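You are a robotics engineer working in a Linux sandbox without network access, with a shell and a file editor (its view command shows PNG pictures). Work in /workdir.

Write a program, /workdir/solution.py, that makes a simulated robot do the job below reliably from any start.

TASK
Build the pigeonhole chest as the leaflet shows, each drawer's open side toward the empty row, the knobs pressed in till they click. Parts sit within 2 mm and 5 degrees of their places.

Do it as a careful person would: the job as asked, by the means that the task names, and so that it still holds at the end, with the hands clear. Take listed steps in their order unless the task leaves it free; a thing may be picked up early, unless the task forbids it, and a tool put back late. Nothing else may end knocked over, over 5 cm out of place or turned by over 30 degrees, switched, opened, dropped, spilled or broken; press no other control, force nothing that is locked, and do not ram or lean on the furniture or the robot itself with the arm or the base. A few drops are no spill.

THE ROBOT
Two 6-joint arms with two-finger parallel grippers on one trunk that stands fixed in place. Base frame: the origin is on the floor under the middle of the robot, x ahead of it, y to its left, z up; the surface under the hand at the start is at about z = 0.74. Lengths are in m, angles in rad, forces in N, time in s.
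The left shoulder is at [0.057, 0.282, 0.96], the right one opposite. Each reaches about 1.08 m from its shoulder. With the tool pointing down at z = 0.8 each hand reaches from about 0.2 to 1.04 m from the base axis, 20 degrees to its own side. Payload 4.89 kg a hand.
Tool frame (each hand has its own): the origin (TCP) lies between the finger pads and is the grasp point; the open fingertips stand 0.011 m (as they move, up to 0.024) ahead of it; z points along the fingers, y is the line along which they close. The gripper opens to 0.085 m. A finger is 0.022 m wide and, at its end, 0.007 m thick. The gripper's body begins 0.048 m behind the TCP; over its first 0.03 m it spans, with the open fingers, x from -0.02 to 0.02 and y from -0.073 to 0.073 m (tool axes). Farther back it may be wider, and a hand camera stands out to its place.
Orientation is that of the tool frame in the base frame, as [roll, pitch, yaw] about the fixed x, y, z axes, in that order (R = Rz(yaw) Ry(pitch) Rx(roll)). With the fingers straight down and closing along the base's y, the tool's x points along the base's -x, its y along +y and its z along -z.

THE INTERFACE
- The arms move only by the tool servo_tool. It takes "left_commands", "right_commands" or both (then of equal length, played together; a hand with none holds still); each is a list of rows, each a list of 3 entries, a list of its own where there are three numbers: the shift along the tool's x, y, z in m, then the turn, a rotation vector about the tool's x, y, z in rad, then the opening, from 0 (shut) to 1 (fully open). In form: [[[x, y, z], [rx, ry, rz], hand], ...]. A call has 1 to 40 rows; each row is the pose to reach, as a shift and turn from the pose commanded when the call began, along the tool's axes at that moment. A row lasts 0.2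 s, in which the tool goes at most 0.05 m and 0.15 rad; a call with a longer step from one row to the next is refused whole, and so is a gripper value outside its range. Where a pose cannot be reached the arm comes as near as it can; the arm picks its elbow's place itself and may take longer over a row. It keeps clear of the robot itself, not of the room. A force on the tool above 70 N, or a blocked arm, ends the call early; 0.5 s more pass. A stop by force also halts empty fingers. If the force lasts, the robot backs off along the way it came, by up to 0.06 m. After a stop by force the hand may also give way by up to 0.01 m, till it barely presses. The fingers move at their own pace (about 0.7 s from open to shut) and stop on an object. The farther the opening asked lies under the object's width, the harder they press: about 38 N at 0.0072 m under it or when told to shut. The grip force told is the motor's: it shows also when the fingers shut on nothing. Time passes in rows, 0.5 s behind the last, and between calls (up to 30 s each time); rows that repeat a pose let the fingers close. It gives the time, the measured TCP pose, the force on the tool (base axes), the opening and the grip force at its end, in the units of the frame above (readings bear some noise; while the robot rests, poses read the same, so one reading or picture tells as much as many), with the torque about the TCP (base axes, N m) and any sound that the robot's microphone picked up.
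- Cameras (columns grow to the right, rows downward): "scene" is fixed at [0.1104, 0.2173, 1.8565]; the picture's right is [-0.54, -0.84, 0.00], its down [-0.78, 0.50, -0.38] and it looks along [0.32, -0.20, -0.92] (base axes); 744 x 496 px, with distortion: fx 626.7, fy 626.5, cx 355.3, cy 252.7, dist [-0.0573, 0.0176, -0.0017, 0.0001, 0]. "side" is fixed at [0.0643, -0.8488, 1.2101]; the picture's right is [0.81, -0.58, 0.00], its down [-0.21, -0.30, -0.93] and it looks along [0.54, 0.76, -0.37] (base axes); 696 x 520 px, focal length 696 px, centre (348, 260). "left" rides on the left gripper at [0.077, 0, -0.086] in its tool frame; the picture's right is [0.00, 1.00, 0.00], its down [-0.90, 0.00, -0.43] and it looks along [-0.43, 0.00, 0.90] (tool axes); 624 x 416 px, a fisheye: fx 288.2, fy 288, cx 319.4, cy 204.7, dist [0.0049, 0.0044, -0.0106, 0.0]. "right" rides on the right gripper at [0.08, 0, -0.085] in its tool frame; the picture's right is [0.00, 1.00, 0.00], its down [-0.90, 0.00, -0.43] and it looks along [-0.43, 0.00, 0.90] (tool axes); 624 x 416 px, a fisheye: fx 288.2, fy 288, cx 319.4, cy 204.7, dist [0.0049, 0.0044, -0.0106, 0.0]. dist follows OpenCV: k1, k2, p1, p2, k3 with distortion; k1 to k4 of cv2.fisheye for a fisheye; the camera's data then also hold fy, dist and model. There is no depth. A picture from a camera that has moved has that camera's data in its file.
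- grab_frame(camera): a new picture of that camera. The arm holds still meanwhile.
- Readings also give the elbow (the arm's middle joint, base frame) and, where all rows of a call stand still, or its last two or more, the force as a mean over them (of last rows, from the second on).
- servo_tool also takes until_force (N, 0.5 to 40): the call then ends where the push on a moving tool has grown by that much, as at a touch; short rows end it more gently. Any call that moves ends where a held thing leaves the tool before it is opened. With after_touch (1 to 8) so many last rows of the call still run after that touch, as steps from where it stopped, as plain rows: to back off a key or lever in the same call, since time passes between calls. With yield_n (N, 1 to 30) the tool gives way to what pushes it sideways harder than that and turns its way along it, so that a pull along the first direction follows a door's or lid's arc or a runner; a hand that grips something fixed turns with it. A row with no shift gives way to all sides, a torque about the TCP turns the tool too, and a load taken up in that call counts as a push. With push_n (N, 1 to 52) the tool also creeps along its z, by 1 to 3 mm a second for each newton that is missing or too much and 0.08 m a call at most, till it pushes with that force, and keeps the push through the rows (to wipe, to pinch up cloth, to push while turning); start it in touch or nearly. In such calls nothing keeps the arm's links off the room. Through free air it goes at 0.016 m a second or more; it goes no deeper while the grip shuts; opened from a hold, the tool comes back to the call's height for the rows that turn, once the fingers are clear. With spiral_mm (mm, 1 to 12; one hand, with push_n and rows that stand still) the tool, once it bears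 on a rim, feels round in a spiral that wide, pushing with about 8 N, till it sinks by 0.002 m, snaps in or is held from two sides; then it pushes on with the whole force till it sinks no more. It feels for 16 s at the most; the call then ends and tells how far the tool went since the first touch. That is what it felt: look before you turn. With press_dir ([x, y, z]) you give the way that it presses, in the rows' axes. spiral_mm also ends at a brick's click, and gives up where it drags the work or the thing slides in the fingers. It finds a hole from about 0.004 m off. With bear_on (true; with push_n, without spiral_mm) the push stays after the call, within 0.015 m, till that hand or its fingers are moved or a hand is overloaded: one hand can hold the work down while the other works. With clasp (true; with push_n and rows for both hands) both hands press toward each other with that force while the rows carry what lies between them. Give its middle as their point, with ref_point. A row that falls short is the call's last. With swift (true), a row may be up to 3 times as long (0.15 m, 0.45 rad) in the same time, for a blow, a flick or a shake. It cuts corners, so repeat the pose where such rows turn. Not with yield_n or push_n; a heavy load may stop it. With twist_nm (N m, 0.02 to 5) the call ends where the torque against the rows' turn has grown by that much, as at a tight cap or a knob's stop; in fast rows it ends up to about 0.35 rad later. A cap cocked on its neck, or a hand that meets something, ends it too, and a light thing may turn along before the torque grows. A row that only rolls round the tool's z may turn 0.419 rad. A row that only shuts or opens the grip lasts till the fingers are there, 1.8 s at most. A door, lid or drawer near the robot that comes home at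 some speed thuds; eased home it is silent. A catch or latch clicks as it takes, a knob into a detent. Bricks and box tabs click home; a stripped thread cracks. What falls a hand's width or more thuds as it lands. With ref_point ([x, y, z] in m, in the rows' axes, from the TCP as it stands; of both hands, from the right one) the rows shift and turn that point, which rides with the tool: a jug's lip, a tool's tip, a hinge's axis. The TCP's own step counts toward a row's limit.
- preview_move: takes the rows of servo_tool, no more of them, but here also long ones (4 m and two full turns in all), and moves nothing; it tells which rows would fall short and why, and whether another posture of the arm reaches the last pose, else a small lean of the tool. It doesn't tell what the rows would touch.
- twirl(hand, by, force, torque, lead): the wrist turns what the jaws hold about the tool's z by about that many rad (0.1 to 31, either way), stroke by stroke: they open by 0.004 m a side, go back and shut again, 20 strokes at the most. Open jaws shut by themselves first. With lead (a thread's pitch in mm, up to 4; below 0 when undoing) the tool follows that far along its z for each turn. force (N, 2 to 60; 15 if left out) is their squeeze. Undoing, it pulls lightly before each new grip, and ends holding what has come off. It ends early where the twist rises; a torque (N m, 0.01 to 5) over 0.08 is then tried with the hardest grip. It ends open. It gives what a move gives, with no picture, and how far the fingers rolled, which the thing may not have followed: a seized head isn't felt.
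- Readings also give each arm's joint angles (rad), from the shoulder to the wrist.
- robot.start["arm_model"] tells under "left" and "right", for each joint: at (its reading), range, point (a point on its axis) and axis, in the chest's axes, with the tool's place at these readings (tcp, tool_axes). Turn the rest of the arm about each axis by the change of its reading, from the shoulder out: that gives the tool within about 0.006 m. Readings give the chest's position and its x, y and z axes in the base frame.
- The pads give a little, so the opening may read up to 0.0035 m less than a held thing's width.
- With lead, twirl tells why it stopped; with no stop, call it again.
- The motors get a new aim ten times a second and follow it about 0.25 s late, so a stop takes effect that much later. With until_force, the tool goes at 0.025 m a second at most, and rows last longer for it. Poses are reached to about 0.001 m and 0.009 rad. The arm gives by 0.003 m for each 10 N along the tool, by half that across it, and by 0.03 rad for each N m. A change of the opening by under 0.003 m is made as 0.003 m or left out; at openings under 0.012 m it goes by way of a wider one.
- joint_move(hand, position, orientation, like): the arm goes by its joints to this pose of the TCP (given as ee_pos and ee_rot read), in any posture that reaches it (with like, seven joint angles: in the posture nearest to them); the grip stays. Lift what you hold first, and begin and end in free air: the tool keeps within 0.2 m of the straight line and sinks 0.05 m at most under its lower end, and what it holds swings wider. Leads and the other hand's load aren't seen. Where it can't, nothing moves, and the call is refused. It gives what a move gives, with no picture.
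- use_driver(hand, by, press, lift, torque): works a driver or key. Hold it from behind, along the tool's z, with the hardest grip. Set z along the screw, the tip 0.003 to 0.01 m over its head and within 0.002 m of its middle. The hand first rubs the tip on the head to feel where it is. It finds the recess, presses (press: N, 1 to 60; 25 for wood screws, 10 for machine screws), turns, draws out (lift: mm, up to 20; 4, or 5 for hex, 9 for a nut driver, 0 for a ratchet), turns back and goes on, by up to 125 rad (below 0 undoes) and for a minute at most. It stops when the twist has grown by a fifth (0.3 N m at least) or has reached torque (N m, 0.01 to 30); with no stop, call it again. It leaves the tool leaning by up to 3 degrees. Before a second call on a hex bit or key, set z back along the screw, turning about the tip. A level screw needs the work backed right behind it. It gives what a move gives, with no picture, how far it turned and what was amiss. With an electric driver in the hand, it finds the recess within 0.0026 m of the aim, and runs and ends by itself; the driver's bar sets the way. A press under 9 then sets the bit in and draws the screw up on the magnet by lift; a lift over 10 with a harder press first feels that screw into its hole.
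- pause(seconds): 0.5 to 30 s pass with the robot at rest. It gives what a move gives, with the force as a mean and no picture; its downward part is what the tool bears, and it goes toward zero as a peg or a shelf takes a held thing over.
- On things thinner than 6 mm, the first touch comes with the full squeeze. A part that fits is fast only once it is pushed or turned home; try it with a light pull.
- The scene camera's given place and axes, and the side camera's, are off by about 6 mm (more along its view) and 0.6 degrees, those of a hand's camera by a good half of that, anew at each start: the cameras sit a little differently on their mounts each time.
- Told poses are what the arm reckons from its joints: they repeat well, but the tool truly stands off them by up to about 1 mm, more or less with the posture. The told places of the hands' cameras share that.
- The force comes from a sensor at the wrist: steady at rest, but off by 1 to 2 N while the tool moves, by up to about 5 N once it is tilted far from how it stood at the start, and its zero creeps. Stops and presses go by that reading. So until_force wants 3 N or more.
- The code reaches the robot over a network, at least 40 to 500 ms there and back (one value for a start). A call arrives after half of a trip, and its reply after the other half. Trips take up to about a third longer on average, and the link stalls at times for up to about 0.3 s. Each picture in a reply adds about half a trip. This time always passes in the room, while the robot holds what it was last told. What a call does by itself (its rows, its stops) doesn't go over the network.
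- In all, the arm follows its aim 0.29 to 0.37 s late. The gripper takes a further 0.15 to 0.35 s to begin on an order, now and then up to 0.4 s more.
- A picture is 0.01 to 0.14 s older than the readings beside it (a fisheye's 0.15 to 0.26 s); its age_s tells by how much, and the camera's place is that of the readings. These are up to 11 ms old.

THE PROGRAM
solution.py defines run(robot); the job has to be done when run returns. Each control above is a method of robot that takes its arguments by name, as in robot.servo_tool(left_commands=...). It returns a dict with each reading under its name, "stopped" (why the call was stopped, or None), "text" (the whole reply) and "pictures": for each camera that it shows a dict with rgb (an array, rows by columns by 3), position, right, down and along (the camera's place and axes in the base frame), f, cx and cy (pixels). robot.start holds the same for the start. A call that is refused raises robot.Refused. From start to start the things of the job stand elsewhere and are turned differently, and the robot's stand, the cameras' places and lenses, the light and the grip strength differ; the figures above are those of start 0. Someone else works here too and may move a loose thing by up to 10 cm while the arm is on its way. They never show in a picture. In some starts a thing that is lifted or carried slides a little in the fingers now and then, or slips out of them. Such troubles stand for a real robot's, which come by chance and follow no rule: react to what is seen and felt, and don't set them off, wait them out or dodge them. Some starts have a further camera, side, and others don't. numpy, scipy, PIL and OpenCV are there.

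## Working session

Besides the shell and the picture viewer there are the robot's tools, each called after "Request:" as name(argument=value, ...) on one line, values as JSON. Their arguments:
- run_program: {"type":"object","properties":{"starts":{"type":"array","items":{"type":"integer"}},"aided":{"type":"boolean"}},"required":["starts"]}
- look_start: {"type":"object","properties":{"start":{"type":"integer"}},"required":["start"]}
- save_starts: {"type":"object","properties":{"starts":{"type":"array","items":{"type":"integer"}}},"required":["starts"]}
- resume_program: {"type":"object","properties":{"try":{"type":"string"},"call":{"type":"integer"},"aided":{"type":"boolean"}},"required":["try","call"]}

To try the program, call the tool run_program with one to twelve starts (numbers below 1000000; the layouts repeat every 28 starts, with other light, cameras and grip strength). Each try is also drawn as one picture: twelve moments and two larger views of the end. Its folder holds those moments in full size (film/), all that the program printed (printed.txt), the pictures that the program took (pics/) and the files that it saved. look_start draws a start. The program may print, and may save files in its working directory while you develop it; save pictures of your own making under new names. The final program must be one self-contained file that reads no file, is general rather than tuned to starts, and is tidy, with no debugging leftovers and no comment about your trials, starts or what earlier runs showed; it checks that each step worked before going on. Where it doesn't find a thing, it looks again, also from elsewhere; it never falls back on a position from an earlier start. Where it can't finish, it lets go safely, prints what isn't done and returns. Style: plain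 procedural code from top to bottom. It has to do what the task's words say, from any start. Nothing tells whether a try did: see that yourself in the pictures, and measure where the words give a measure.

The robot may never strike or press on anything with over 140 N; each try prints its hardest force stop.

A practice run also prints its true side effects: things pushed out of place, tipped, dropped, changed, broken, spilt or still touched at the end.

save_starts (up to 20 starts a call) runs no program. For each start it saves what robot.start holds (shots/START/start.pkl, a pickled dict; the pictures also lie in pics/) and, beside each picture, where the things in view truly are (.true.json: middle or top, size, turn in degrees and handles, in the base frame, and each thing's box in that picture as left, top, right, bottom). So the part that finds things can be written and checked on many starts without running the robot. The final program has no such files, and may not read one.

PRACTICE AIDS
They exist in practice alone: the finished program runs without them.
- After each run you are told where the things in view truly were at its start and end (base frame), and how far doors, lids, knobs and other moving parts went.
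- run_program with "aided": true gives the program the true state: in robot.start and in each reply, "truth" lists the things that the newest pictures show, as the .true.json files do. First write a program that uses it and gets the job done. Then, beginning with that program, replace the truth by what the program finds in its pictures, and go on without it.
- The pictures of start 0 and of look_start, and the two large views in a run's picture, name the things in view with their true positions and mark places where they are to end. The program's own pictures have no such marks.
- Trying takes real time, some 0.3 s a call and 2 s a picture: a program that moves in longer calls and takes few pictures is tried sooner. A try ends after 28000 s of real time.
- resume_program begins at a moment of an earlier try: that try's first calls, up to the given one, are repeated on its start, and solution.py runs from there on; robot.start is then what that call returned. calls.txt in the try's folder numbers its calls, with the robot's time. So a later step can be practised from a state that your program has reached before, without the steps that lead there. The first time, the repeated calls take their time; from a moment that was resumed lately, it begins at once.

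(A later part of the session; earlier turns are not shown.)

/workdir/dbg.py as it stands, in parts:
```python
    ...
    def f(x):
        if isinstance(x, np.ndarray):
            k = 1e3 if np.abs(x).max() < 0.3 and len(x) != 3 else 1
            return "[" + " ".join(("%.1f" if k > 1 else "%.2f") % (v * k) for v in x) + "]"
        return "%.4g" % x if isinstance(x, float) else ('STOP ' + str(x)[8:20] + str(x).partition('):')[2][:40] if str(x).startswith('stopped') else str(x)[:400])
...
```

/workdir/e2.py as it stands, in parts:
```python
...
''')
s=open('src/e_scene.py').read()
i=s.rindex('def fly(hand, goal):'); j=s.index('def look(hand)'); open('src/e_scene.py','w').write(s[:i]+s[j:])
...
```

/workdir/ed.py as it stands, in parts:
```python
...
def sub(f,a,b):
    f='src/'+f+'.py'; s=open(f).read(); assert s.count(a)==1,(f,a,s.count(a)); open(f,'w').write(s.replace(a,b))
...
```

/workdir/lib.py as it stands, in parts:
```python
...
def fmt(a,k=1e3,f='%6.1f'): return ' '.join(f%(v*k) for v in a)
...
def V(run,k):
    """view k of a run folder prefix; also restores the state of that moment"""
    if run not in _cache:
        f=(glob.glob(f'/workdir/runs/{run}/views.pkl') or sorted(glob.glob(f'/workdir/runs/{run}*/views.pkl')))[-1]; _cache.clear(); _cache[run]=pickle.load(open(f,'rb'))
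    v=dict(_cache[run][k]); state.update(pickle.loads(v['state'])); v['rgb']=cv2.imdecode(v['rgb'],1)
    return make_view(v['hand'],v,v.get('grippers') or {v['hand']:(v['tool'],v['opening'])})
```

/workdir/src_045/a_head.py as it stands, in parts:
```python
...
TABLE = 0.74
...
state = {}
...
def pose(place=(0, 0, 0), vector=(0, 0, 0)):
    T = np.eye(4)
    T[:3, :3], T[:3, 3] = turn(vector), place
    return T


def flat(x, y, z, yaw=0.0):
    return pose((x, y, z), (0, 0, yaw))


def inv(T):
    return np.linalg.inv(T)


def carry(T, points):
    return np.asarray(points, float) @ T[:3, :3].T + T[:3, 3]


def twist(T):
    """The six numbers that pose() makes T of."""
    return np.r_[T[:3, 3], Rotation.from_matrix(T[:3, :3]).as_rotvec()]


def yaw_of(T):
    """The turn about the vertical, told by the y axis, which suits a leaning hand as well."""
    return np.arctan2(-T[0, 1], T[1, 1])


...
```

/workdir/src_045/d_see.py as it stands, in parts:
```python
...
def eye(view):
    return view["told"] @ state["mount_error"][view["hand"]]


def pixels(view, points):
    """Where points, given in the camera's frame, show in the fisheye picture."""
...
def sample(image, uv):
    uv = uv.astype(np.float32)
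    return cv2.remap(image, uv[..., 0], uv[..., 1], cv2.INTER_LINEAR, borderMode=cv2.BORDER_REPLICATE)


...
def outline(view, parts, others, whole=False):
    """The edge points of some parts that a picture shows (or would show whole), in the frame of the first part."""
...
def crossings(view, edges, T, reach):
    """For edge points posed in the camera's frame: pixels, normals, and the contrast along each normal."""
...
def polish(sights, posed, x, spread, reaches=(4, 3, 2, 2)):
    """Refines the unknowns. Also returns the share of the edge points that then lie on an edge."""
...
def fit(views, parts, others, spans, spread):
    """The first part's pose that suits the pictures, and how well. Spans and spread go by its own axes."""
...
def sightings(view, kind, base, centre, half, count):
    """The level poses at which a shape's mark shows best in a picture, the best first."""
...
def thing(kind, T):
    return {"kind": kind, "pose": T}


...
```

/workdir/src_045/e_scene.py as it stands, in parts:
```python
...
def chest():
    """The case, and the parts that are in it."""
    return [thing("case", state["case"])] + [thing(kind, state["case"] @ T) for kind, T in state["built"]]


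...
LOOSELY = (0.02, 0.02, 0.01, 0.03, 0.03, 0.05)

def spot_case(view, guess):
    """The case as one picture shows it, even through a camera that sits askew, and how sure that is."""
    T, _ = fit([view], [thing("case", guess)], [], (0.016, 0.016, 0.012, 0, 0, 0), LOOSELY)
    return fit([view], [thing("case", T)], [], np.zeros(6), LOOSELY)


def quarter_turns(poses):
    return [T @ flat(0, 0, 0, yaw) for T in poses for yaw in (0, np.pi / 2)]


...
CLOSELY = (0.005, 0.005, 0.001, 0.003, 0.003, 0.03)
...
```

View /workdir/v/a.png

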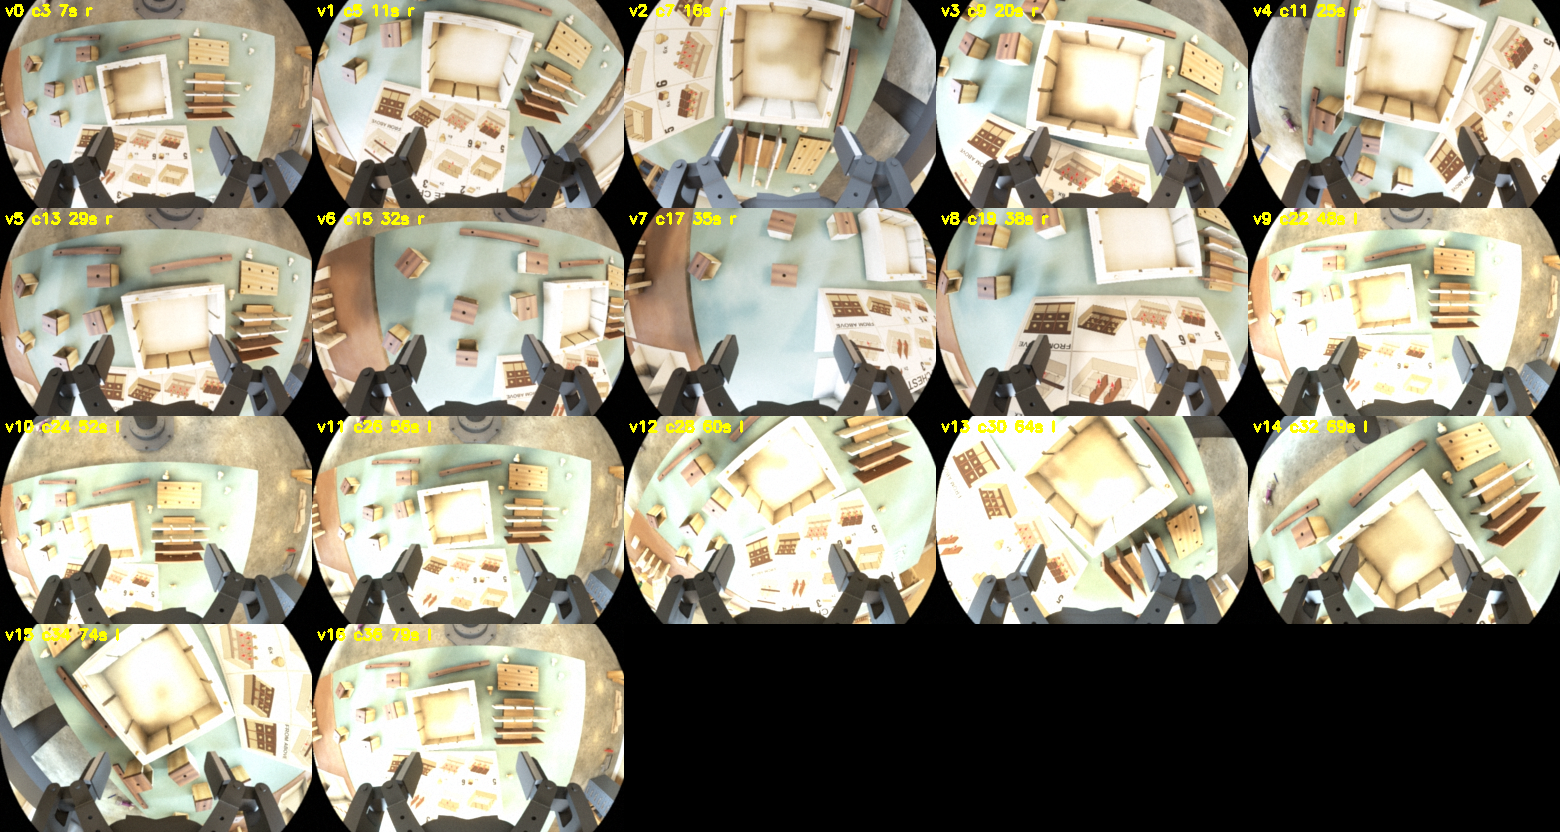

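```bash
cd /workdir; cat > t49.py <<'E'
from lib import *
R='045_start205'
for k in range(17):
    v=V(R,k)
    sat=(v['rgb'].min(2)>250).mean(), (v['rgb'].max(2)>250).mean()
    if k in (0,9,10,11,16):
        centre={0:(.62,0),9:(.62,0),10:(.52,.1),11:(.72,-.1),16:(.62,0)}[k]
        spots=[spot_case(v,T) for T in quarter_turns(sightings(v,"case",TABLE,centre,0.25,4))]
        print(k,v['hand'],'sat %.2f %.2f'%sat,[(round(q,2),fmt(T[:3,3]),round(np.degrees(yaw_of(T)))) for T,q in sorted(spots,key=lambda s:-s[1])[:2]])
    else:
        T,q=spot_case(v,state.get('case',flat(.69,-.081,TABLE,np.radians(-83))))
        print(k,v['hand'],'sat %.2f %.2f'%sat,round(q,2),fmt(T[:3,3]),fmt(twist(T)[3:]))
ims=[cv2.resize(V(R,k)['rgb'][...,::-1],None,fx=1.25,fy=1.25) for k in (12,13,14,15)]
cv2.imwrite('v/a.png',np.vstack([np.hstack(ims[:2]),np.hstack(ims[2:])]))
E
python t49.py
```

```text
0 right sat 0.00 0.03 [(0.82, ' 688.3  -81.0  741.4', -83), (0.54, ' 678.6  -72.6  741.4', 7)]
1 right sat 0.00 0.05 0.79  688.4  -81.8  740.4   -7.9    1.6 -1446.5
2 right sat 0.00 0.01 0.87  689.2  -83.5  740.7   -2.4   -3.6 -1446.0
3 right sat 0.12 0.29 0.69  689.6  -80.9  741.3   -1.7    0.6 -1445.5
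4 right sat 0.06 0.26 0.84  691.6  -80.7  740.6   -1.3   -0.1 -1446.2
5 right sat 0.01 0.08 0.73  690.5  -81.7  740.4    2.8    2.5 -1444.0
6 right sat 0.02 0.07 0.63  689.8  -80.9  740.7    7.0    0.2 -1446.3
7 right sat 0.02 0.04 0.58  690.0  -82.5  740.4    1.2   -5.5 -1444.6
8 right sat 0.02 0.13 0.88  690.7  -82.8  740.8    1.5   -1.4 -1444.1
9 left sat 0.22 0.44 [(0.43, ' 671.7  -87.9  744.2', -82), (0.43, ' 673.5  -69.4  739.5', -83)]
10 left sat 0.11 0.27 [(0.38, ' 696.8  -87.2  743.5', -82), (0.31, ' 694.4  -82.0  733.6', 8)]
11 left sat 0.11 0.29 [(0.52, ' 693.7  -82.6  743.7', -83), (0.42, ' 684.7  -74.0  743.2', 8)]
12 left sat 0.20 0.44 0.43  690.1  -87.1  741.5  -25.7   15.1 -1442.6
13 left sat 0.26 0.48 0.42  695.9  -79.9  739.1   27.0    1.2 -1443.1
14 left sat 0.07 0.25 0.56  691.2  -86.0  739.6  -10.6    2.9 -1440.0
15 left sat 0.10 0.29 0.68  686.2  -84.2  740.4   -4.8   -6.1 -1442.7
16 left sat 0.16 0.37 [(0.43, ' 672.8  -88.6  742.5', -83), (0.4, ' 694.6  -82.5  744.6', -82)]
```

View /workdir/v/a.png

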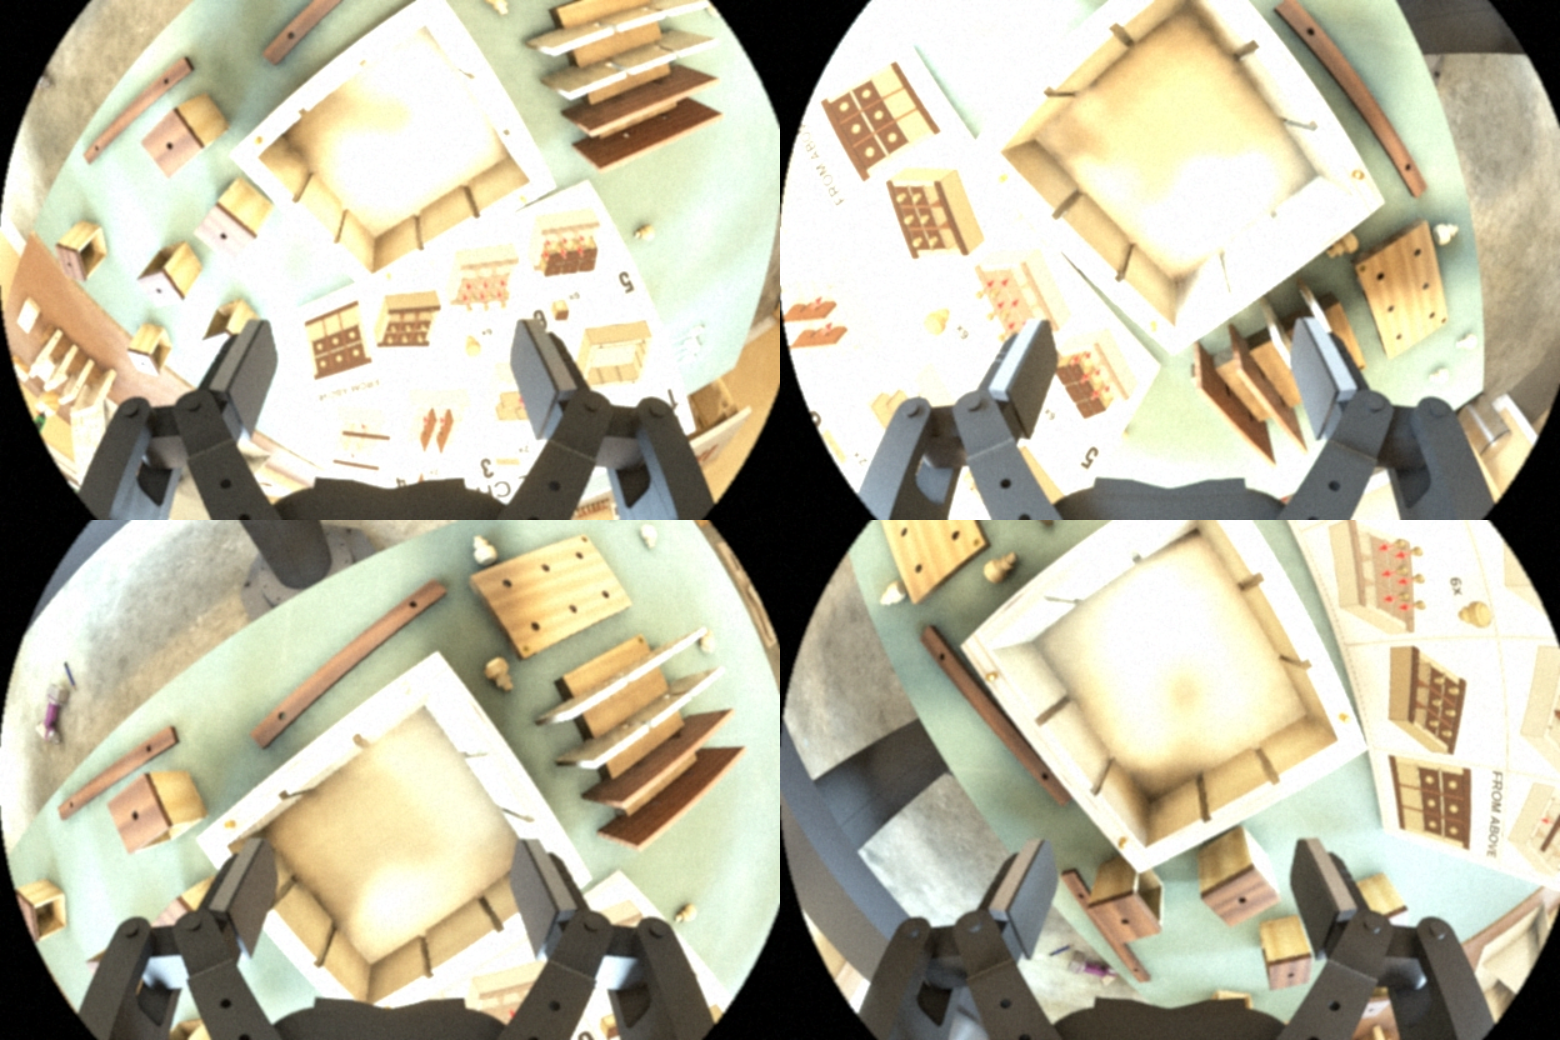

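```bash
cd /workdir; grep -n -E "PLAN knob|MISHAP|closed|hover|SOUND|relocate|stock knob|RETHINK" runs/045_start202/log.txt | awk -F: '$1>0' | grep -n -A60 -m1 "PLAN knob" | cut -c1-210 | head -70; cat t16.py t27.py
```

```text
27:230:1135 v121 PLAN knob left [0.43 0.42 0.75 0.00 0.00 -1.92] [-0.01 0.00 0.02 2.85 -0.00 1.32]
28-231:1160 v122 hover knob 0.4091 0.6436 1 [-0.4 0.6 -0.3 -0.0 1.1 20.5]
29-232:1168 v122 closed 0.02 41.8 [-1.00 0.20 2.20]
30-250:1231 v130 SOUND ['heard: snap']
31-253:1239 v130 relocate knob left [0.45 0.37 0.75 0.34 0.09 -2.54] [-0.01 0.00 0.02 3.11 -0.00 0.47] [0.45 0.48 0.75 -0.00 -0.00 -2.62]
32-254:1252 v131 hover knob 0.4487 0.5618 1 [0.3 0.0 -0.9 -16.0 -264.1 29.8]
33-255:1252 v131 RETHINK
34-256:1252 v131 relocate knob left [0.52 0.33 0.75 0.26 0.17 -1.83] [0.01 0.00 0.02 -2.50 1.91 0.00] [0.54 0.45 0.75 -0.00 -0.00 -2.09]
35-257:1266 v132 hover knob 0.4031 0.7717 1 [-0.3 1.2 -0.8 -3.0 -265.8 -133.8]
36-258:1266 v132 RETHINK
37-259:1266 v132 relocate knob left [0.41 0.12 0.75 -0.25 0.17 1.76] [0.00 -0.00 0.02 -3.14 0.00 0.00] [0.54 0.45 0.75 -0.00 -0.00 -2.09]
38-260:1284 v133 hover knob 0.4665 0.5622 1 [-1.7 -2.0 -0.6 15.8 -264.1 66.2]
39-261:1293 v133 closed 0.0196 41.3 [0.10 0.80 1.10]
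40-262:1315 v134 stock knob 5 0.80(404,273) 0.77(656,142) 0.64(546,448) 0.64(522,328) 0.56(446,370)
41-263:1315 v134 PLAN knob left [0.55 0.45 0.75 0.00 0.00 -2.09] [-0.01 0.00 0.02 2.85 -0.00 1.32]
42-264:1323 v135 hover knob 0.3064 0.7157 1 [0.4 0.1 -0.2 0.0 1.5 3.1]
43-265:1331 v135 closed 0.0196 42 [-1.20 1.20 1.70]
44-279:1390 v141 SOUND ['heard: snap']
45-282:1398 v141 relocate knob left [0.40 0.27 0.75 -0.00 -0.00 -2.16] [0.01 -0.00 0.02 -2.78 1.47 0.00] [0.54 0.45 0.75 -0.00 -0.00 -2.09]
46-283:1410 v142 hover knob 0.5121 0.7392 1 [0.6 -0.8 -0.0 -0.0 3.6 41.1]
47-284:1416 v142 SOUND ['heard: thud']
48-285:1419 v142 closed 0 33.6 [-0.20 1.00 1.10]
49-286:1423 v142 MISHAP the fingers did not close on the part
50-288:1439 v145 stock knob 4 0.81(522,330) 0.79(445,369) 0.45(655,141) 0.40(407,270)
51-289:1506 v153 stock knob 4 0.94(446,370) 0.87(521,329) 0.78(655,139) 0.40(407,270)
52-293:1576 v159 relocate knob left [0.45 0.37 0.75 -0.00 -0.00 -2.57] [0.01 -0.00 0.02 2.76 1.51 -0.00] [0.45 0.48 0.75 -0.00 -0.00 -2.62]
53-294:1591 v160 hover knob 0.4756 0.85 1 [-1.1 -0.8 -0.1 0.1 -1.1 52.3]
54-295:1599 v160 closed 0.0292 41.2 [0.30 0.70 1.10]
55-296:1617 v161 stock knob 4 0.85(452,476) 0.78(655,139) 0.56(522,329) 0.40(407,270)
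56-297:1617 v161 PLAN knob left [0.45 0.48 0.75 0.00 0.00 -2.58] [-0.01 0.00 0.02 2.85 -0.00 1.32]
57-298:1625 v162 hover knob 0.4152 0.7118 1 [1.1 -0.2 -0.2 0.0 2.1 -12.3]
58-299:1633 v162 closed 0.02 41.5 [-0.70 1.40 1.70]
59-314:1692 v168 SOUND ['heard: snap']
60-317:1699 v168 relocate knob left [0.66 0.14 0.75 0.02 0.27 0.09] [0.01 0.01 0.02 2.22 2.22 -0.00] [0.84 0.33 0.75 0.00 0.00 -1.05]
61-318:1714 v169 hover knob 0.4825 0.8895 1 [-0.2 1.4 -0.9 -43.2 -261.1 82.0]
62-319:1723 v169 closed 0.0289 42.2 [0.00 1.00 1.40]
63-320:1748 v170 stock knob 3 0.85(842,333) 0.56(522,329) 0.46(926,295) 0.40(407,270)
64-321:1748 v170 PLAN knob left [0.84 0.33 0.75 -0.00 -0.00 -1.04] [-0.01 0.00 0.02 2.85 -0.00 1.32]
65-322:1758 v171 hover knob 0.3876 0.6367 1 [-0.1 -0.3 0.1 0.0 6.2 26.1]
66-323:1766 v171 closed 0.02 41.4 [-0.90 0.90 2.20]
67-368:1864 v191 SOUND ['heard: snap']
68-371:1872 v191 relocate knob left [0.52 0.33 0.75 0.25 0.18 -1.85] [0.01 -0.00 0.02 -2.52 1.87 0.00] [0.54 0.45 0.75 -0.00 -0.00 -2.09]
69-372:1885 v192 hover knob 0.4737 0.7453 1 [0.1 -0.7 -0.1 -2.6 -1.8 10.8]
70-373:1893 v192 closed 0.03 41.5 [-0.10 1.10 1.00]
71-374:1910 v193 stock knob 2 0.60(537,451) 0.46(926,295)
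72-375:1910 v193 PLAN knob left [0.54 0.45 0.75 0.00 0.00 -1.99] [-0.01 0.00 0.02 2.85 -0.00 1.32]
73-376:1918 v194 hover knob 0.4811 0.7221 1 [0.1 -0.1 0.5 3.6 268.0 27.5]
74-377:1926 v194 closed 0.02 42 [-1.40 1.20 2.60]
75-391:1985 v200 SOUND ['heard: snap']
76-394:1992 v200 relocate knob left [0.93 0.30 0.75 0.00 -0.00 0.51] [0.00 0.00 0.02 0.00 3.14 0.00] [0.84 0.33 0.75 -0.00 -0.00 -1.57]
77-395:2002 v201 hover knob 0 0 1 [-0.0 -0.0 -0.0 -0.0 0.1 0.0]
78-396:2002 v201 MISHAP the part is not where it was
79-398:2025 v204 stock knob 1 0.46(955,189)
80-399:2094 v212 stock knob 1 0.46(955,189)
81-403:2163 v218 MISHAP there is no room for the fingers
82-405:2184 v221 stock knob 1 0.46(955,189)
83-406:2252 v229 stock knob 1 0.46(955,189)
84-410:2322 v235 MISHAP there is no room for the fingers
85-412:2344 v238 stock knob 1 0.42(954,202)
86-413:2413 v246 stock knob 1 0.42(954,202) 0.36(775,-605)
87-417:2483 v252 relocate knob left [0.95 0.20 0.75 -0.00 0.00 0.28] [0.01 0.01 0.02 2.35 1.77 -0.35] [0.84 0.33 0.75 -0.00 -0.00 -1.57]
from lib import *
run=sys.argv[1]; ims=[]
for k in map(int,sys.argv[2:]):
    v=V(run,k); im=v['rgb'][...,::-1].copy(); cv2.putText(im,str(k),(5,20),0,0.7,(0,255,255),2); ims.append(im)
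cv2.imwrite('v/a.png',tile(ims,3 if len(ims)>4 else 2))
from lib import *
run=sys.argv[1]; c=np.array(list(map(float,sys.argv[2].split(',')))); r=float(sys.argv[3]); ims=[]
for k in map(int,sys.argv[4:]):
    v=V(run,k); p=carry(inv(eye(v)),c[None]); uv=pixels(v,p)[0]; s=int(r/np.linalg.norm(p)*v['f'])
    im=cv2.getRectSubPix(v['rgb'][...,::-1].copy(),(2*s,2*s),tuple(map(float,uv))); im=cv2.resize(im,(380,380),interpolation=cv2.INTER_CUBIC)
    cv2.putText(im,str(k),(5,20),0,0.7,(0,255,255),2); ims.append(im)
cv2.imwrite('v/a.png',tile(ims,4))
```

```bash
cd /workdir; grep -B4 -A8 "did not close" runs/045_start209/log.txt | cut -c1-200; grep -l "did not close" runs/0[234]*/log.txt runs/0[34]*/printed.txt
```

```text
1142 v119 stock knob 6 1.00(589,329) 1.00(832,212) 0.98(503,164) 0.98(505,73) 0.94(614,211) 0.84(808,22)
1142 v119 PLAN knob left [0.50 0.07 0.75 -0.01 0.27 0.12] [-0.01 0.00 0.02 2.85 -0.00 1.32]
1170 v120 hover knob 0.5489 0.8871 1 [0.6 -0.3 -0.6 -1.1 -262.6 -36.9]
1179 v120 closed 0 34.5 [-1.40 -2.30 2.50]
1183 v120 MISHAP the fingers did not close on the part
1190 v121 find case 0.6031 [1.0 0.8 0.5 5.9 6.2 -3.7]
1201 v123 stock knob 6 1.00(589,329) 1.00(832,212) 0.99(499,-20) 0.92(616,210) 0.88(503,164) 0.84(808,22)
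1201 v123 PLAN knob left [0.59 0.33 0.75 -0.00 0.00 1.75] [-0.01 0.00 0.02 2.85 -0.00 1.32]
1238 v124 hover knob 0.4926 0.8956 1 [0.4 -0.3 0.4 -0.1 266.1 -0.8]
1246 v124 closed 0.02 42.9 [-0.90 -0.40 2.80]
1260 v126 case 0.7174 [-0.2 0.3 0.4 5.9 1.2 -2.1]
1260 v126 case 0.6011 [0.8 -0.3 -0.5 4.0 -1.4 -0.5]
1260 v126   in hand 0.5203 [-0.6 0.0 0.1 6.3 236.3 -4.3 -0.8] [113, 44]
runs/021_start131/log.txt
runs/022_start140/log.txt
runs/024_start11/log.txt
runs/024_start5/log.txt
runs/024_start6/log.txt
runs/024_start8/log.txt
runs/024_start9/log.txt
runs/035_start165/log.txt
runs/045_start202/log.txt
runs/045_start209/log.txt
runs/035_start165/printed.txt
runs/036_start177/printed.txt
runs/038_start199/printed.txt
runs/045_start202/printed.txt
runs/045_start209/printed.txt
```

```bash
cd /workdir; python t16.py 045_start202 142 144 145 133; awk '$2>1395 && $2<1425' runs/045_start202/calls.txt | cut -c1-220; ls runs/045_start202; cat runs/045_start202/printed.txt | tail -20
```

```text
473 1396.4 s servo_tool
474 1398.1 s servo_tool
475 1410.3 s servo_tool
476 1410.7 s grab_frame
477 1413.5 s servo_tool
478 1416.4 s servo_tool
479 1418.6 s servo_tool
480 1420.7 s servo_tool
481 1422.8 s servo_tool
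calls.txt
film
film.png
log.txt
pics
printed.txt
solution.py
views.pkl
Trouble with the knob: the fingers did not close on the part.
Trouble with the knob: the part is not where it was.
Trouble with the knob: there is no room for the fingers.
Trouble with the knob: there is no room for the fingers.
Trouble with the knob: the fingers did not close on the part.
Trouble with the knob: there is no room for the fingers.
Trouble with the knob: there is no room for the fingers.
Trouble with the knob: there is no room for the fingers.
Trouble with the knob: the part is not where it was.
Trouble with the knob: the part is not where it was.
Trouble with the knob: there is no room for the fingers.
Trouble with the knob: the part is not where it was.
Not finished: the next knob could not be fitted. Still to fit: 1 x knob.
```

View /workdir/v/a.png

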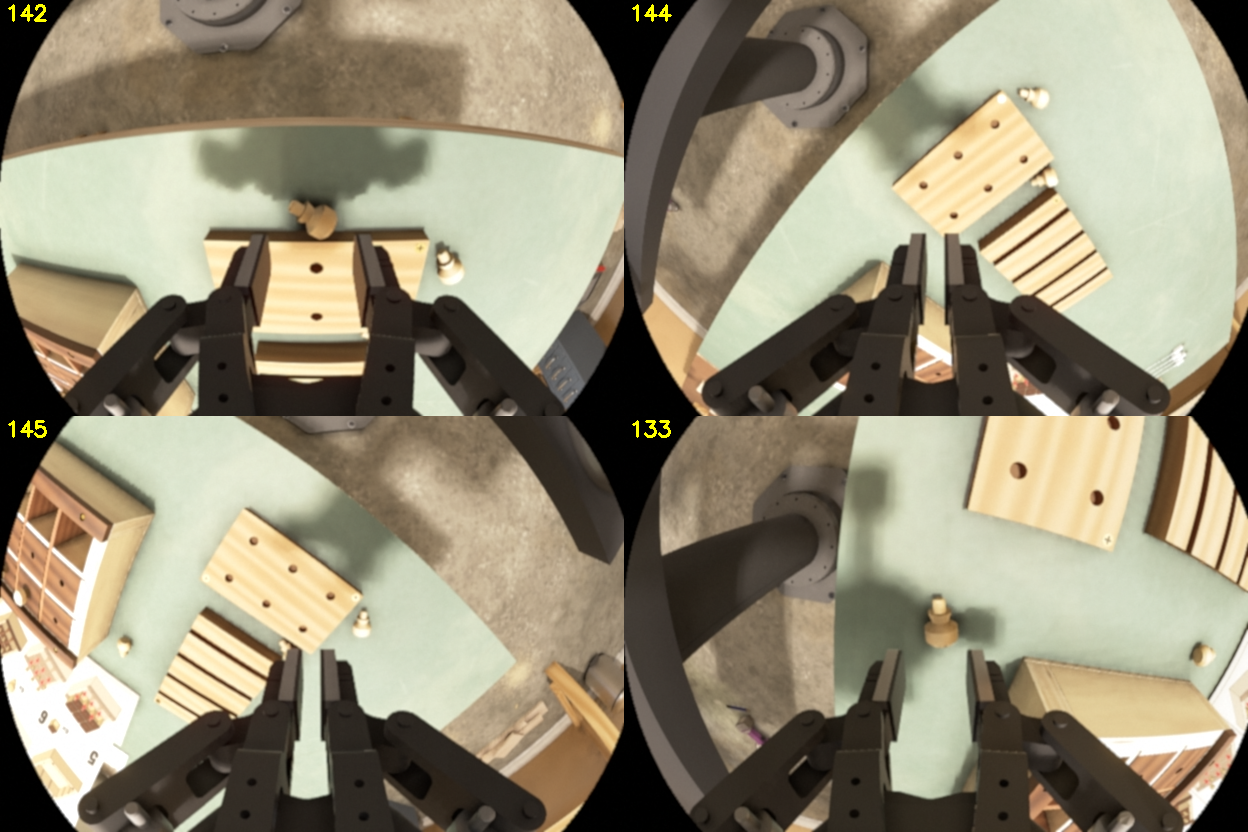

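```bash
cd /workdir; cat > solution.py <<'E'
import numpy as np
def run(robot):
    def show(tag, r):
        print(tag, round(r["time_s"],1), np.round(r["left_ee_pos"],4), r["left_wrist_force"], [l for l in r["text"].split("\n") if "heard" in l],
              [(t["name"], np.round(t["centre"],3).tolist()) for t in r.get("truth",[]) if "knob" in t["name"]])
    g = robot.start["left_grip_width"]/0.085
    show("start", robot.start)
    show("frame", robot.grab_frame(camera="left"))
    for k in range(5):
        show("move", robot.servo_tool(left_commands=[[[0,0,0.002],[0,0,0],g],[[0,0,0.004],[0,0,0],g]]))
        show("frame", robot.grab_frame(camera="left"))
E
cat > t50.py <<'E'
from lib import *
R='045_start205'
for k in range(17):
    v=V(R,k); T=flat(.69,-.082,TABLE,np.radians(-82.8)); T,q=spot_case(v,T)
    e=outline(v,[thing('case',T)],[]); uv,n,c=crossings(v,e,inv(eye(v))@T,2)
    both=sample(v['light'],uv[:,None]+np.array([-1.5,0,1.5])[:,None]*n[:,None])
    print(k,v['hand'],round(q,2),[round((both.min((1,2))>t).mean(),2) for t in (.7,.8,.85,.9,.95)])
E
python t50.py
```

```text
0 right 0.82 [np.float64(0.06), np.float64(0.0), np.float64(0.0), np.float64(0.0), np.float64(0.0)]
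1 right 0.79 [np.float64(0.2), np.float64(0.11), np.float64(0.06), np.float64(0.03), np.float64(0.0)]
2 right 0.87 [np.float64(0.11), np.float64(0.08), np.float64(0.07), np.float64(0.04), np.float64(0.0)]
3 right 0.69 [np.float64(0.26), np.float64(0.21), np.float64(0.17), np.float64(0.15), np.float64(0.11)]
4 right 0.84 [np.float64(0.27), np.float64(0.14), np.float64(0.09), np.float64(0.07), np.float64(0.06)]
5 right 0.72 [np.float64(0.28), np.float64(0.18), np.float64(0.11), np.float64(0.04), np.float64(0.02)]
6 right 0.63 [np.float64(0.45), np.float64(0.39), np.float64(0.29), np.float64(0.21), np.float64(0.17)]
7 right 0.58 [np.float64(0.31), np.float64(0.25), np.float64(0.19), np.float64(0.07), np.float64(0.0)]
8 right 0.88 [np.float64(0.15), np.float64(0.1), np.float64(0.09), np.float64(0.09), np.float64(0.03)]
9 left 0.38 [np.float64(0.46), np.float64(0.39), np.float64(0.35), np.float64(0.29), np.float64(0.21)]
10 left 0.38 [np.float64(0.5), np.float64(0.41), np.float64(0.35), np.float64(0.32), np.float64(0.27)]
11 left 0.52 [np.float64(0.3), np.float64(0.22), np.float64(0.2), np.float64(0.19), np.float64(0.16)]
12 left 0.43 [np.float64(0.47), np.float64(0.39), np.float64(0.33), np.float64(0.31), np.float64(0.28)]
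13 left 0.42 [np.float64(0.42), np.float64(0.37), np.float64(0.36), np.float64(0.32), np.float64(0.3)]
14 left 0.56 [np.float64(0.25), np.float64(0.23), np.float64(0.22), np.float64(0.2), np.float64(0.17)]
15 left 0.68 [np.float64(0.26), np.float64(0.19), np.float64(0.15), np.float64(0.11), np.float64(0.08)]
16 left 0.4 [np.float64(0.39), np.float64(0.28), np.float64(0.2), np.float64(0.12), np.float64(0.09)]
```

Request:
resume_program(try="045_start202", call=477, aided=true)

```text
start 202: the program crashed; ended at 1414 s after 1 calls; force stops 0; side effects: none; picture: runs/046_start202/film.png
truly, at the start (base frame, m): pigeonhole case middle [0.575, 0.0, 0.782], turned -90.0 degrees; slotted shelf middle [0.56, 0.27, 0.781], turned -90.0 degrees; slotted shelf middle [0.6, 0.27, 0.781], turned -90.0 degrees; slotted upright middle [0.64, 0.27, 0.781], turned -90.0 degrees; slotted upright middle [0.68, 0.27, 0.781], turned -90.0 degrees; small drawer middle [0.555, -0.202, 0.775], turned -145.0 degrees; small drawer middle [0.694, -0.402, 0.775], turned -162.0 degrees; small drawer middle [0.595, -0.293, 0.775], turned 42.0 degrees; small drawer middle [0.493, -0.302, 0.775], turned -111.0 degrees; small drawer middle [0.496, -0.435, 0.775], turned -153.0 degrees; small drawer middle [0.677, -0.168, 0.775], turned -12.0 degrees; edge strip middle [0.378, -0.185, 0.745], turned 82.0 degrees; edge strip middle [0.432, -0.353, 0.745], turned 91.0 degrees; maple knob middle [0.663, 0.142, 0.75], turned 10.0 degrees; maple knob middle [0.44, 0.366, 0.75], turned -145.0 degrees; maple knob middle [0.427, 0.415, 0.75], turned -109.0 degrees
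truly, at the end (base frame, m): pigeonhole case middle [0.576, 0.0, 0.782], turned -90.0 degrees; slotted shelf middle [0.603, 0.0, 0.781], turned -90.0 degrees; slotted shelf middle [0.547, 0.0, 0.781], turned -90.0 degrees; slotted upright middle [0.575, -0.031, 0.781], turned 0.0 degrees; slotted upright middle [0.576, 0.031, 0.781], turned 0.0 degrees; small drawer middle [0.575, 0.062, 0.781], turned -90.0 degrees; small drawer middle [0.576, 0.0, 0.781], turned -90.0 degrees; small drawer middle [0.631, -0.062, 0.781], turned -90.0 degrees; small drawer middle [0.632, 0.062, 0.781], turned -90.0 degrees; small drawer middle [0.631, 0.0, 0.781], turned -90.0 degrees; small drawer middle [0.576, -0.062, 0.781], turned -90.0 degrees; edge strip middle [0.666, 0.0, 0.821], turned 90.0 degrees; edge strip middle [0.486, 0.0, 0.821], turned -90.0 degrees; maple knob middle [0.663, 0.142, 0.75], turned 10.0 degrees; maple knob middle [0.44, 0.366, 0.75], turned -145.0 degrees; maple knob middle [0.631, -0.062, 0.823], turned 132.0 degrees
start 1413.5 [0.3948 0.2671 0.7868] [0.3, 0.8, 0.8] [] [('maple knob', [0.663, 0.142, 0.75]), ('maple knob', [0.44, 0.366, 0.75]), ('maple knob', [0.631, -0.062, 0.823])]
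Traceback (most recent call last):
  File "solution.py", line 8, in run
    show("frame", robot.grab_frame(camera="left"))
    ~~~~^^^^^^^^^^^^^^^^^^^^^^^^^^^^^^^^^^^^^^^^^^
  File "solution.py", line 4, in show
    print(tag, round(r["time_s"],1), np.round(r["left_ee_pos"],4), r["left_wrist_force"], [l for l in r["text"].split("\n") if "heard" in l],
                     ~^^^^^^^^^^
KeyError: 'time_s'
```

```bash
cd /workdir; cat > solution.py <<'E'
import numpy as np
def run(robot):
    def show(tag, r):
        print(tag, round(r["time_s"],1), np.round(r["left_ee_pos"],4), r["left_wrist_force"], [l for l in r["text"].split("\n") if "heard" in l])
    g = robot.start["left_grip_width"]/0.085
    show("start", robot.start)
    robot.grab_frame(camera="left")
    for k in range(5):
        show("move", robot.servo_tool(left_commands=[[[0,0,0.002],[0,0,0],g],[[0,0,0.004],[0,0,0],g]]))
        robot.grab_frame(camera="left")
E
```

```text
(no output)
```

Request:
resume_program(try="045_start202", call=477)

```text
start 202: the program ran to its end; ended at 1425 s after 11 calls; force stops 0; side effects: none; picture: runs/047_start202/film.png
truly, at the start (base frame, m): pigeonhole case middle [0.575, 0.0, 0.782], turned -90.0 degrees; slotted shelf middle [0.56, 0.27, 0.781], turned -90.0 degrees; slotted shelf middle [0.6, 0.27, 0.781], turned -90.0 degrees; slotted upright middle [0.64, 0.27, 0.781], turned -90.0 degrees; slotted upright middle [0.68, 0.27, 0.781], turned -90.0 degrees; small drawer middle [0.555, -0.202, 0.775], turned -145.0 degrees; small drawer middle [0.694, -0.402, 0.775], turned -162.0 degrees; small drawer middle [0.595, -0.293, 0.775], turned 42.0 degrees; small drawer middle [0.493, -0.302, 0.775], turned -111.0 degrees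; small drawer middle [0.496, -0.435, 0.775], turned -153.0 degrees; small drawer middle [0.677, -0.168, 0.775], turned -12.0 degrees; edge strip middle [0.378, -0.185, 0.745], turned 82.0 degrees; edge strip middle [0.432, -0.353, 0.745], turned 91.0 degrees; maple knob middle [0.663, 0.142, 0.75], turned 10.0 degrees; maple knob middle [0.44, 0.366, 0.75], turned -145.0 degrees; maple knob middle [0.427, 0.415, 0.75], turned -109.0 degrees
truly, at the end (base frame, m): pigeonhole case middle [0.576, 0.0, 0.782], turned -90.0 degrees; slotted shelf middle [0.603, 0.0, 0.781], turned -90.0 degrees; slotted shelf middle [0.547, 0.0, 0.781], turned -90.0 degrees; slotted upright middle [0.575, -0.031, 0.781], turned 0.0 degrees; slotted upright middle [0.576, 0.031, 0.781], turned 0.0 degrees; small drawer middle [0.575, 0.062, 0.781], turned -90.0 degrees; small drawer middle [0.576, 0.0, 0.781], turned -90.0 degrees; small drawer middle [0.631, -0.062, 0.781], turned -90.0 degrees; small drawer middle [0.632, 0.062, 0.781], turned -90.0 degrees; small drawer middle [0.631, 0.0, 0.781], turned -90.0 degrees; small drawer middle [0.576, -0.062, 0.781], turned -90.0 degrees; edge strip middle [0.666, 0.0, 0.821], turned 90.0 degrees; edge strip middle [0.486, 0.0, 0.821], turned -90.0 degrees; maple knob middle [0.663, 0.142, 0.75], turned 10.0 degrees; maple knob middle [0.44, 0.366, 0.75], turned -145.0 degrees; maple knob middle [0.631, -0.062, 0.823], turned 132.0 degrees
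start 1413.5 [0.3948 0.2671 0.7868] [0.3, 0.8, 0.8] []
move 1415.6 [0.3949 0.2674 0.7834] [0.0, 0.5, 0.7] []
move 1417.7 [0.3947 0.2675 0.779 ] [0.2, 1.0, 0.9] []
move 1419.7 [0.3951 0.2673 0.7751] [0.1, 0.8, 0.9] []
move 1421.8 [0.3949 0.2675 0.7713] [0.0, 0.9, 1.3] []
move 1423.8 [0.395  0.2674 0.7671] [0.1, 1.1, 0.5] []
```

```bash
cd /workdir; ls runs/047_start202/pics | tail -8; python - <<'E'
import cv2,glob,numpy as np
fs=sorted([f for f in glob.glob('runs/047_start202/pics/*.png') if 'left' in f],key=lambda f:int(f.split('/')[-1].split('_')[0]))[-6:]
ims=[cv2.resize(cv2.imread(f)[60:330,120:520],None,fx=1.3,fy=1.3) for f in fs]
cv2.imwrite('v/a.png',np.vstack([np.hstack(ims[:3]),np.hstack(ims[3:])]))
E
```

```text
541_left.json
541_left.png
543_left.json
543_left.png
545_left.json
545_left.png
547_left.json
547_left.png
```

View /workdir/v/a.png

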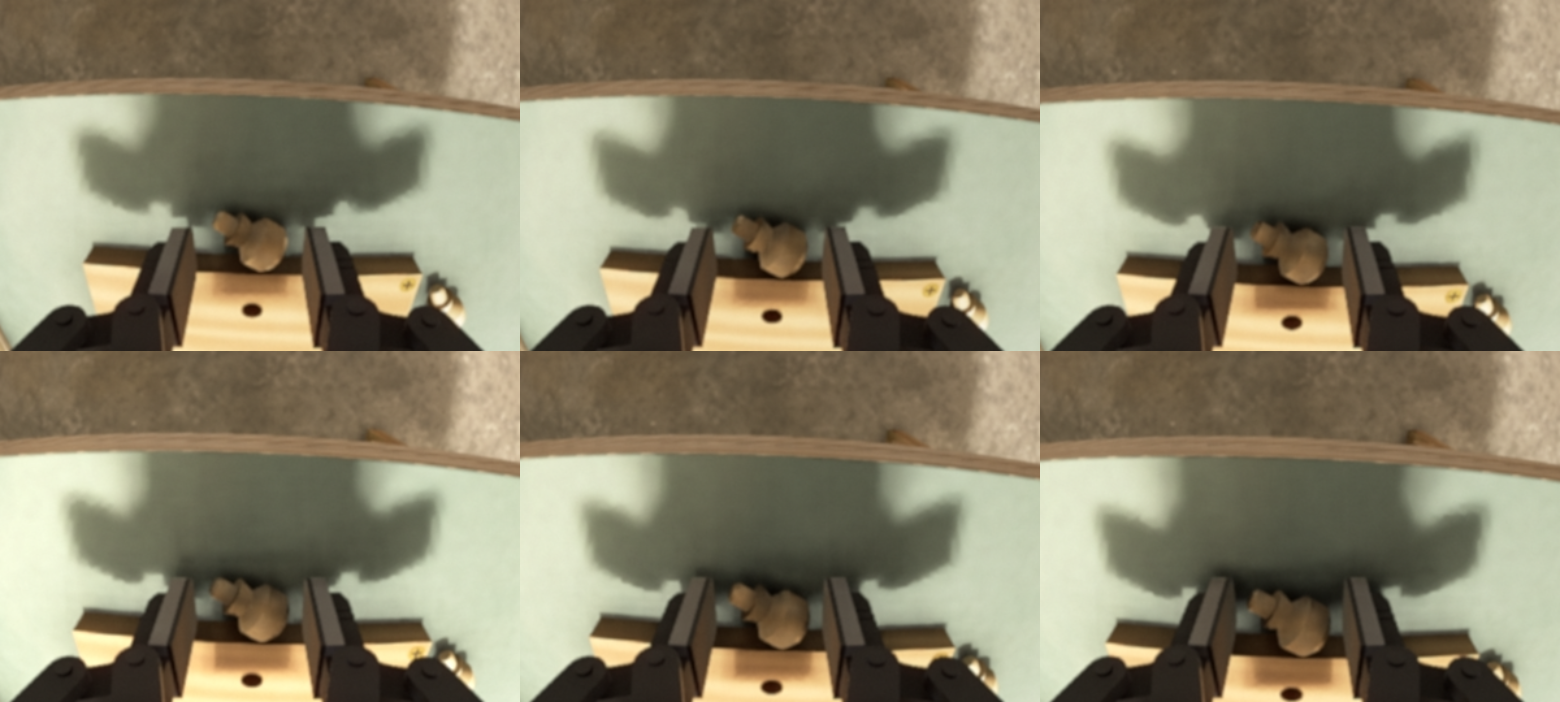

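```bash
cd /workdir; cat > solution.py <<'E'
import numpy as np
def run(robot):
    def show(tag, r):
        print(tag, round(r["time_s"],1), np.round(r["left_ee_pos"],4), r["left_wrist_force"], r["left_grip_width"], r["stopped"], [l for l in r["text"].split("\n") if "heard" in l])
    g = robot.start["left_grip_width"]/0.085
    show("start", robot.start)
    rows=[[[0,0,0.02*k/7],[0,0,0],g] for k in (1,2,3,4,5,6,7,7,7)]
    show("move", robot.servo_tool(left_commands=rows, until_force=4))
    robot.grab_frame(camera="left")
    show("close", robot.servo_tool(left_commands=[[[0,0,0],[0,0,0],0]]*3))
    robot.grab_frame(camera="left")
E
```

```text
(no output)
```

Request:
resume_program(try="045_start202", call=477)

```text
start 202: the program ran to its end; ended at 1420 s after 4 calls; force stops 0; side effects: pigeon knob4 is still touched; picture: runs/048_start202/film.png
truly, at the start (base frame, m): pigeonhole case middle [0.575, 0.0, 0.782], turned -90.0 degrees; slotted shelf middle [0.56, 0.27, 0.781], turned -90.0 degrees; slotted shelf middle [0.6, 0.27, 0.781], turned -90.0 degrees; slotted upright middle [0.64, 0.27, 0.781], turned -90.0 degrees; slotted upright middle [0.68, 0.27, 0.781], turned -90.0 degrees; small drawer middle [0.555, -0.202, 0.775], turned -145.0 degrees; small drawer middle [0.694, -0.402, 0.775], turned -162.0 degrees; small drawer middle [0.595, -0.293, 0.775], turned 42.0 degrees; small drawer middle [0.493, -0.302, 0.775], turned -111.0 degrees; small drawer middle [0.496, -0.435, 0.775], turned -153.0 degrees; small drawer middle [0.677, -0.168, 0.775], turned -12.0 degrees; edge strip middle [0.378, -0.185, 0.745], turned 82.0 degrees; edge strip middle [0.432, -0.353, 0.745], turned 91.0 degrees; maple knob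 middle [0.663, 0.142, 0.75], turned 10.0 degrees; maple knob middle [0.44, 0.366, 0.75], turned -145.0 degrees; maple knob middle [0.427, 0.415, 0.75], turned -109.0 degrees
truly, at the end (base frame, m): pigeonhole case middle [0.576, 0.0, 0.782], turned -90.0 degrees; slotted shelf middle [0.603, 0.0, 0.781], turned -90.0 degrees; slotted shelf middle [0.547, 0.0, 0.781], turned -90.0 degrees; slotted upright middle [0.575, -0.031, 0.781], turned 0.0 degrees; slotted upright middle [0.576, 0.031, 0.781], turned 0.0 degrees; small drawer middle [0.575, 0.062, 0.781], turned -90.0 degrees; small drawer middle [0.576, 0.0, 0.781], turned -90.0 degrees; small drawer middle [0.631, -0.062, 0.781], turned -90.0 degrees; small drawer middle [0.632, 0.062, 0.781], turned -90.0 degrees; small drawer middle [0.631, 0.0, 0.781], turned -90.0 degrees; small drawer middle [0.576, -0.062, 0.781], turned -90.0 degrees; edge strip middle [0.666, 0.0, 0.821], turned 90.0 degrees; edge strip middle [0.486, 0.0, 0.821], turned -90.0 degrees; maple knob middle [0.663, 0.142, 0.75], turned 10.0 degrees; maple knob middle [0.44, 0.366, 0.75], turned -145.0 degrees; maple knob middle [0.631, -0.062, 0.823], turned 132.0 degrees
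start 1413.5 [0.3948 0.2671 0.7868] [0.3, 0.8, 0.8] 0.0389 None []
move 1416.4 [0.3951 0.2674 0.7669] [-0.7, 1.1, 1.1] 0.0389 None []
close 1419.2 [0.3952 0.2674 0.7669] [-0.5, 1.2, 0.9] 0.0196 None []
```

```bash
cd /workdir; python - <<'E'
from ed import *
f='src/e_scene.py'
sub(f,'''def spot_case(view, guess):
    """The case as one picture shows it, even through a camera that sits askew, and how sure that is."""
    T, _ = fit([view], [thing("case", guess)], [], (0.016, 0.016, 0.012, 0, 0, 0), LOOSELY)
    return fit([view], [thing("case", T)], [], np.zeros(6), LOOSELY)
''','''def fit_case(view, parts, others, spans, spread):
    """Like fit, but edges amid plain white, which an overexposed picture cannot show, do not count."""
    T, quality = fit([view], parts, others, spans, spread)
    uv = pixels(view, carry(inv(eye(view)) @ T, outline(view, parts, others)[:, :3]))
    white = (sample(cv2.erode(view["light"].min(2), np.ones((3, 3))), uv[None]) > 0.9).mean() if len(uv) else 0.0
    return T, quality / max(1 - white, 0.65)


def spot_case(view, guess):
    """The case as one picture shows it, even through a camera that sits askew, and how sure that is."""
    T, _ = fit([view], [thing("case", guess)], [], (0.016, 0.016, 0.012, 0, 0, 0), LOOSELY)
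    return fit_case(view, [thing("case", T)], [], np.zeros(6), LOOSELY)
''')
E
cat > t51.py <<'E'
from lib import *
R='045_start205'
for hand,ks in (('right',(1,2,3,4)),('left',(12,13,14,15))):
    views=[V(R,k) for k in ks]
    case=flat(.690,-.082,TABLE,np.radians(-82.8))
    spots=[spot_case(view,case) for view in views]; print([round(q,2) for _,q in spots])
    corners = np.array([(x, y, 0.076) for x in (-0.1, 0.1) for y in (-0.1, 0.1)])
    seen = [carry(inv(eye(view)) @ T, corners) for view, (T, _) in zip(views, spots)]
    spread = np.array([0.006] * 3 + [0.01] * 3 + [0.02, 0.02, 0.05])
    def posed(x, view):
        return inv(view["told"] @ pose(x[:3], x[3:6])) @ case @ flat(x[6], x[7], 0, x[8])
    def misses(x):
        expected = np.array([carry(posed(x, view), corners) for view in views])
        return np.r_[np.ravel(expected - seen) / 5e-4, x / spread]
    x = least_squares(misses, np.zeros(9), x_scale=spread, loss="soft_l1").x
    print(fmt(x),np.abs(misses(x)[:-9]).reshape(4,-1).max(1))
    state["mount_error"][hand] = pose(x[:3], x[3:6]); state["case"] = case @ flat(x[6], x[7], 0, x[8])
    x, q = polish([(view, outline(view, chest(), [])) for view in views], posed, x, spread, (3, 2, 2))
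    print(fmt(x),q, fmt((case @ flat(x[6], x[7], 0, x[8]))[:3,3]))
    me=pose(x[:3], x[3:6])
    for k in (range(9) if hand=='right' else range(9,17)):
        v=V(R,k); state["mount_error"][hand]=me; state['case']=case @ flat(x[6], x[7], 0, x[8])
        T,q=fit_case(v,chest(),[],(0.004, 0.004, 0, 0, 0, 0.03), CLOSELY); print('  ',k,round(q,2),fmt(twist(inv(state['case'])@T)))
E
python t51.py
```

```text
[0.79, 0.87, 0.69, 0.84]
  -1.8   -0.2    0.9   -3.2    1.4    0.7    0.1    0.5   -1.0 [1.03331425 0.73721118 1.08122927 1.15415724]
  -2.9   -0.8    0.8   -5.1    5.3   -0.0    0.2    0.5    1.1 0.7882412075996399  690.5  -82.1  740.0Traceback (most recent call last):
  File "<stdin>", line 3, in <module>
  File "/workdir/ed.py", line 3, in sub
    f='src/'+f+'.py'; s=open(f).read(); assert s.count(a)==1,(f,a,s.count(a)); open(f,'w').write(s.replace(a,b))
                        ~~~~^^^
FileNotFoundError: [Errno 2] No such file or directory: 'src/src/e_scene.py.py'
Traceback (most recent call last):
  File "/workdir/t51.py", line 23, in <module>
    T,q=fit_case(v,chest(),[],(0.004, 0.004, 0, 0, 0, 0.03), CLOSELY); print('  ',k,round(q,2),fmt(twist(inv(state['case'])@T)))
        ^^^^^^^^
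NameError: name 'fit_case' is not defined. Did you mean: 'find_case'?
```

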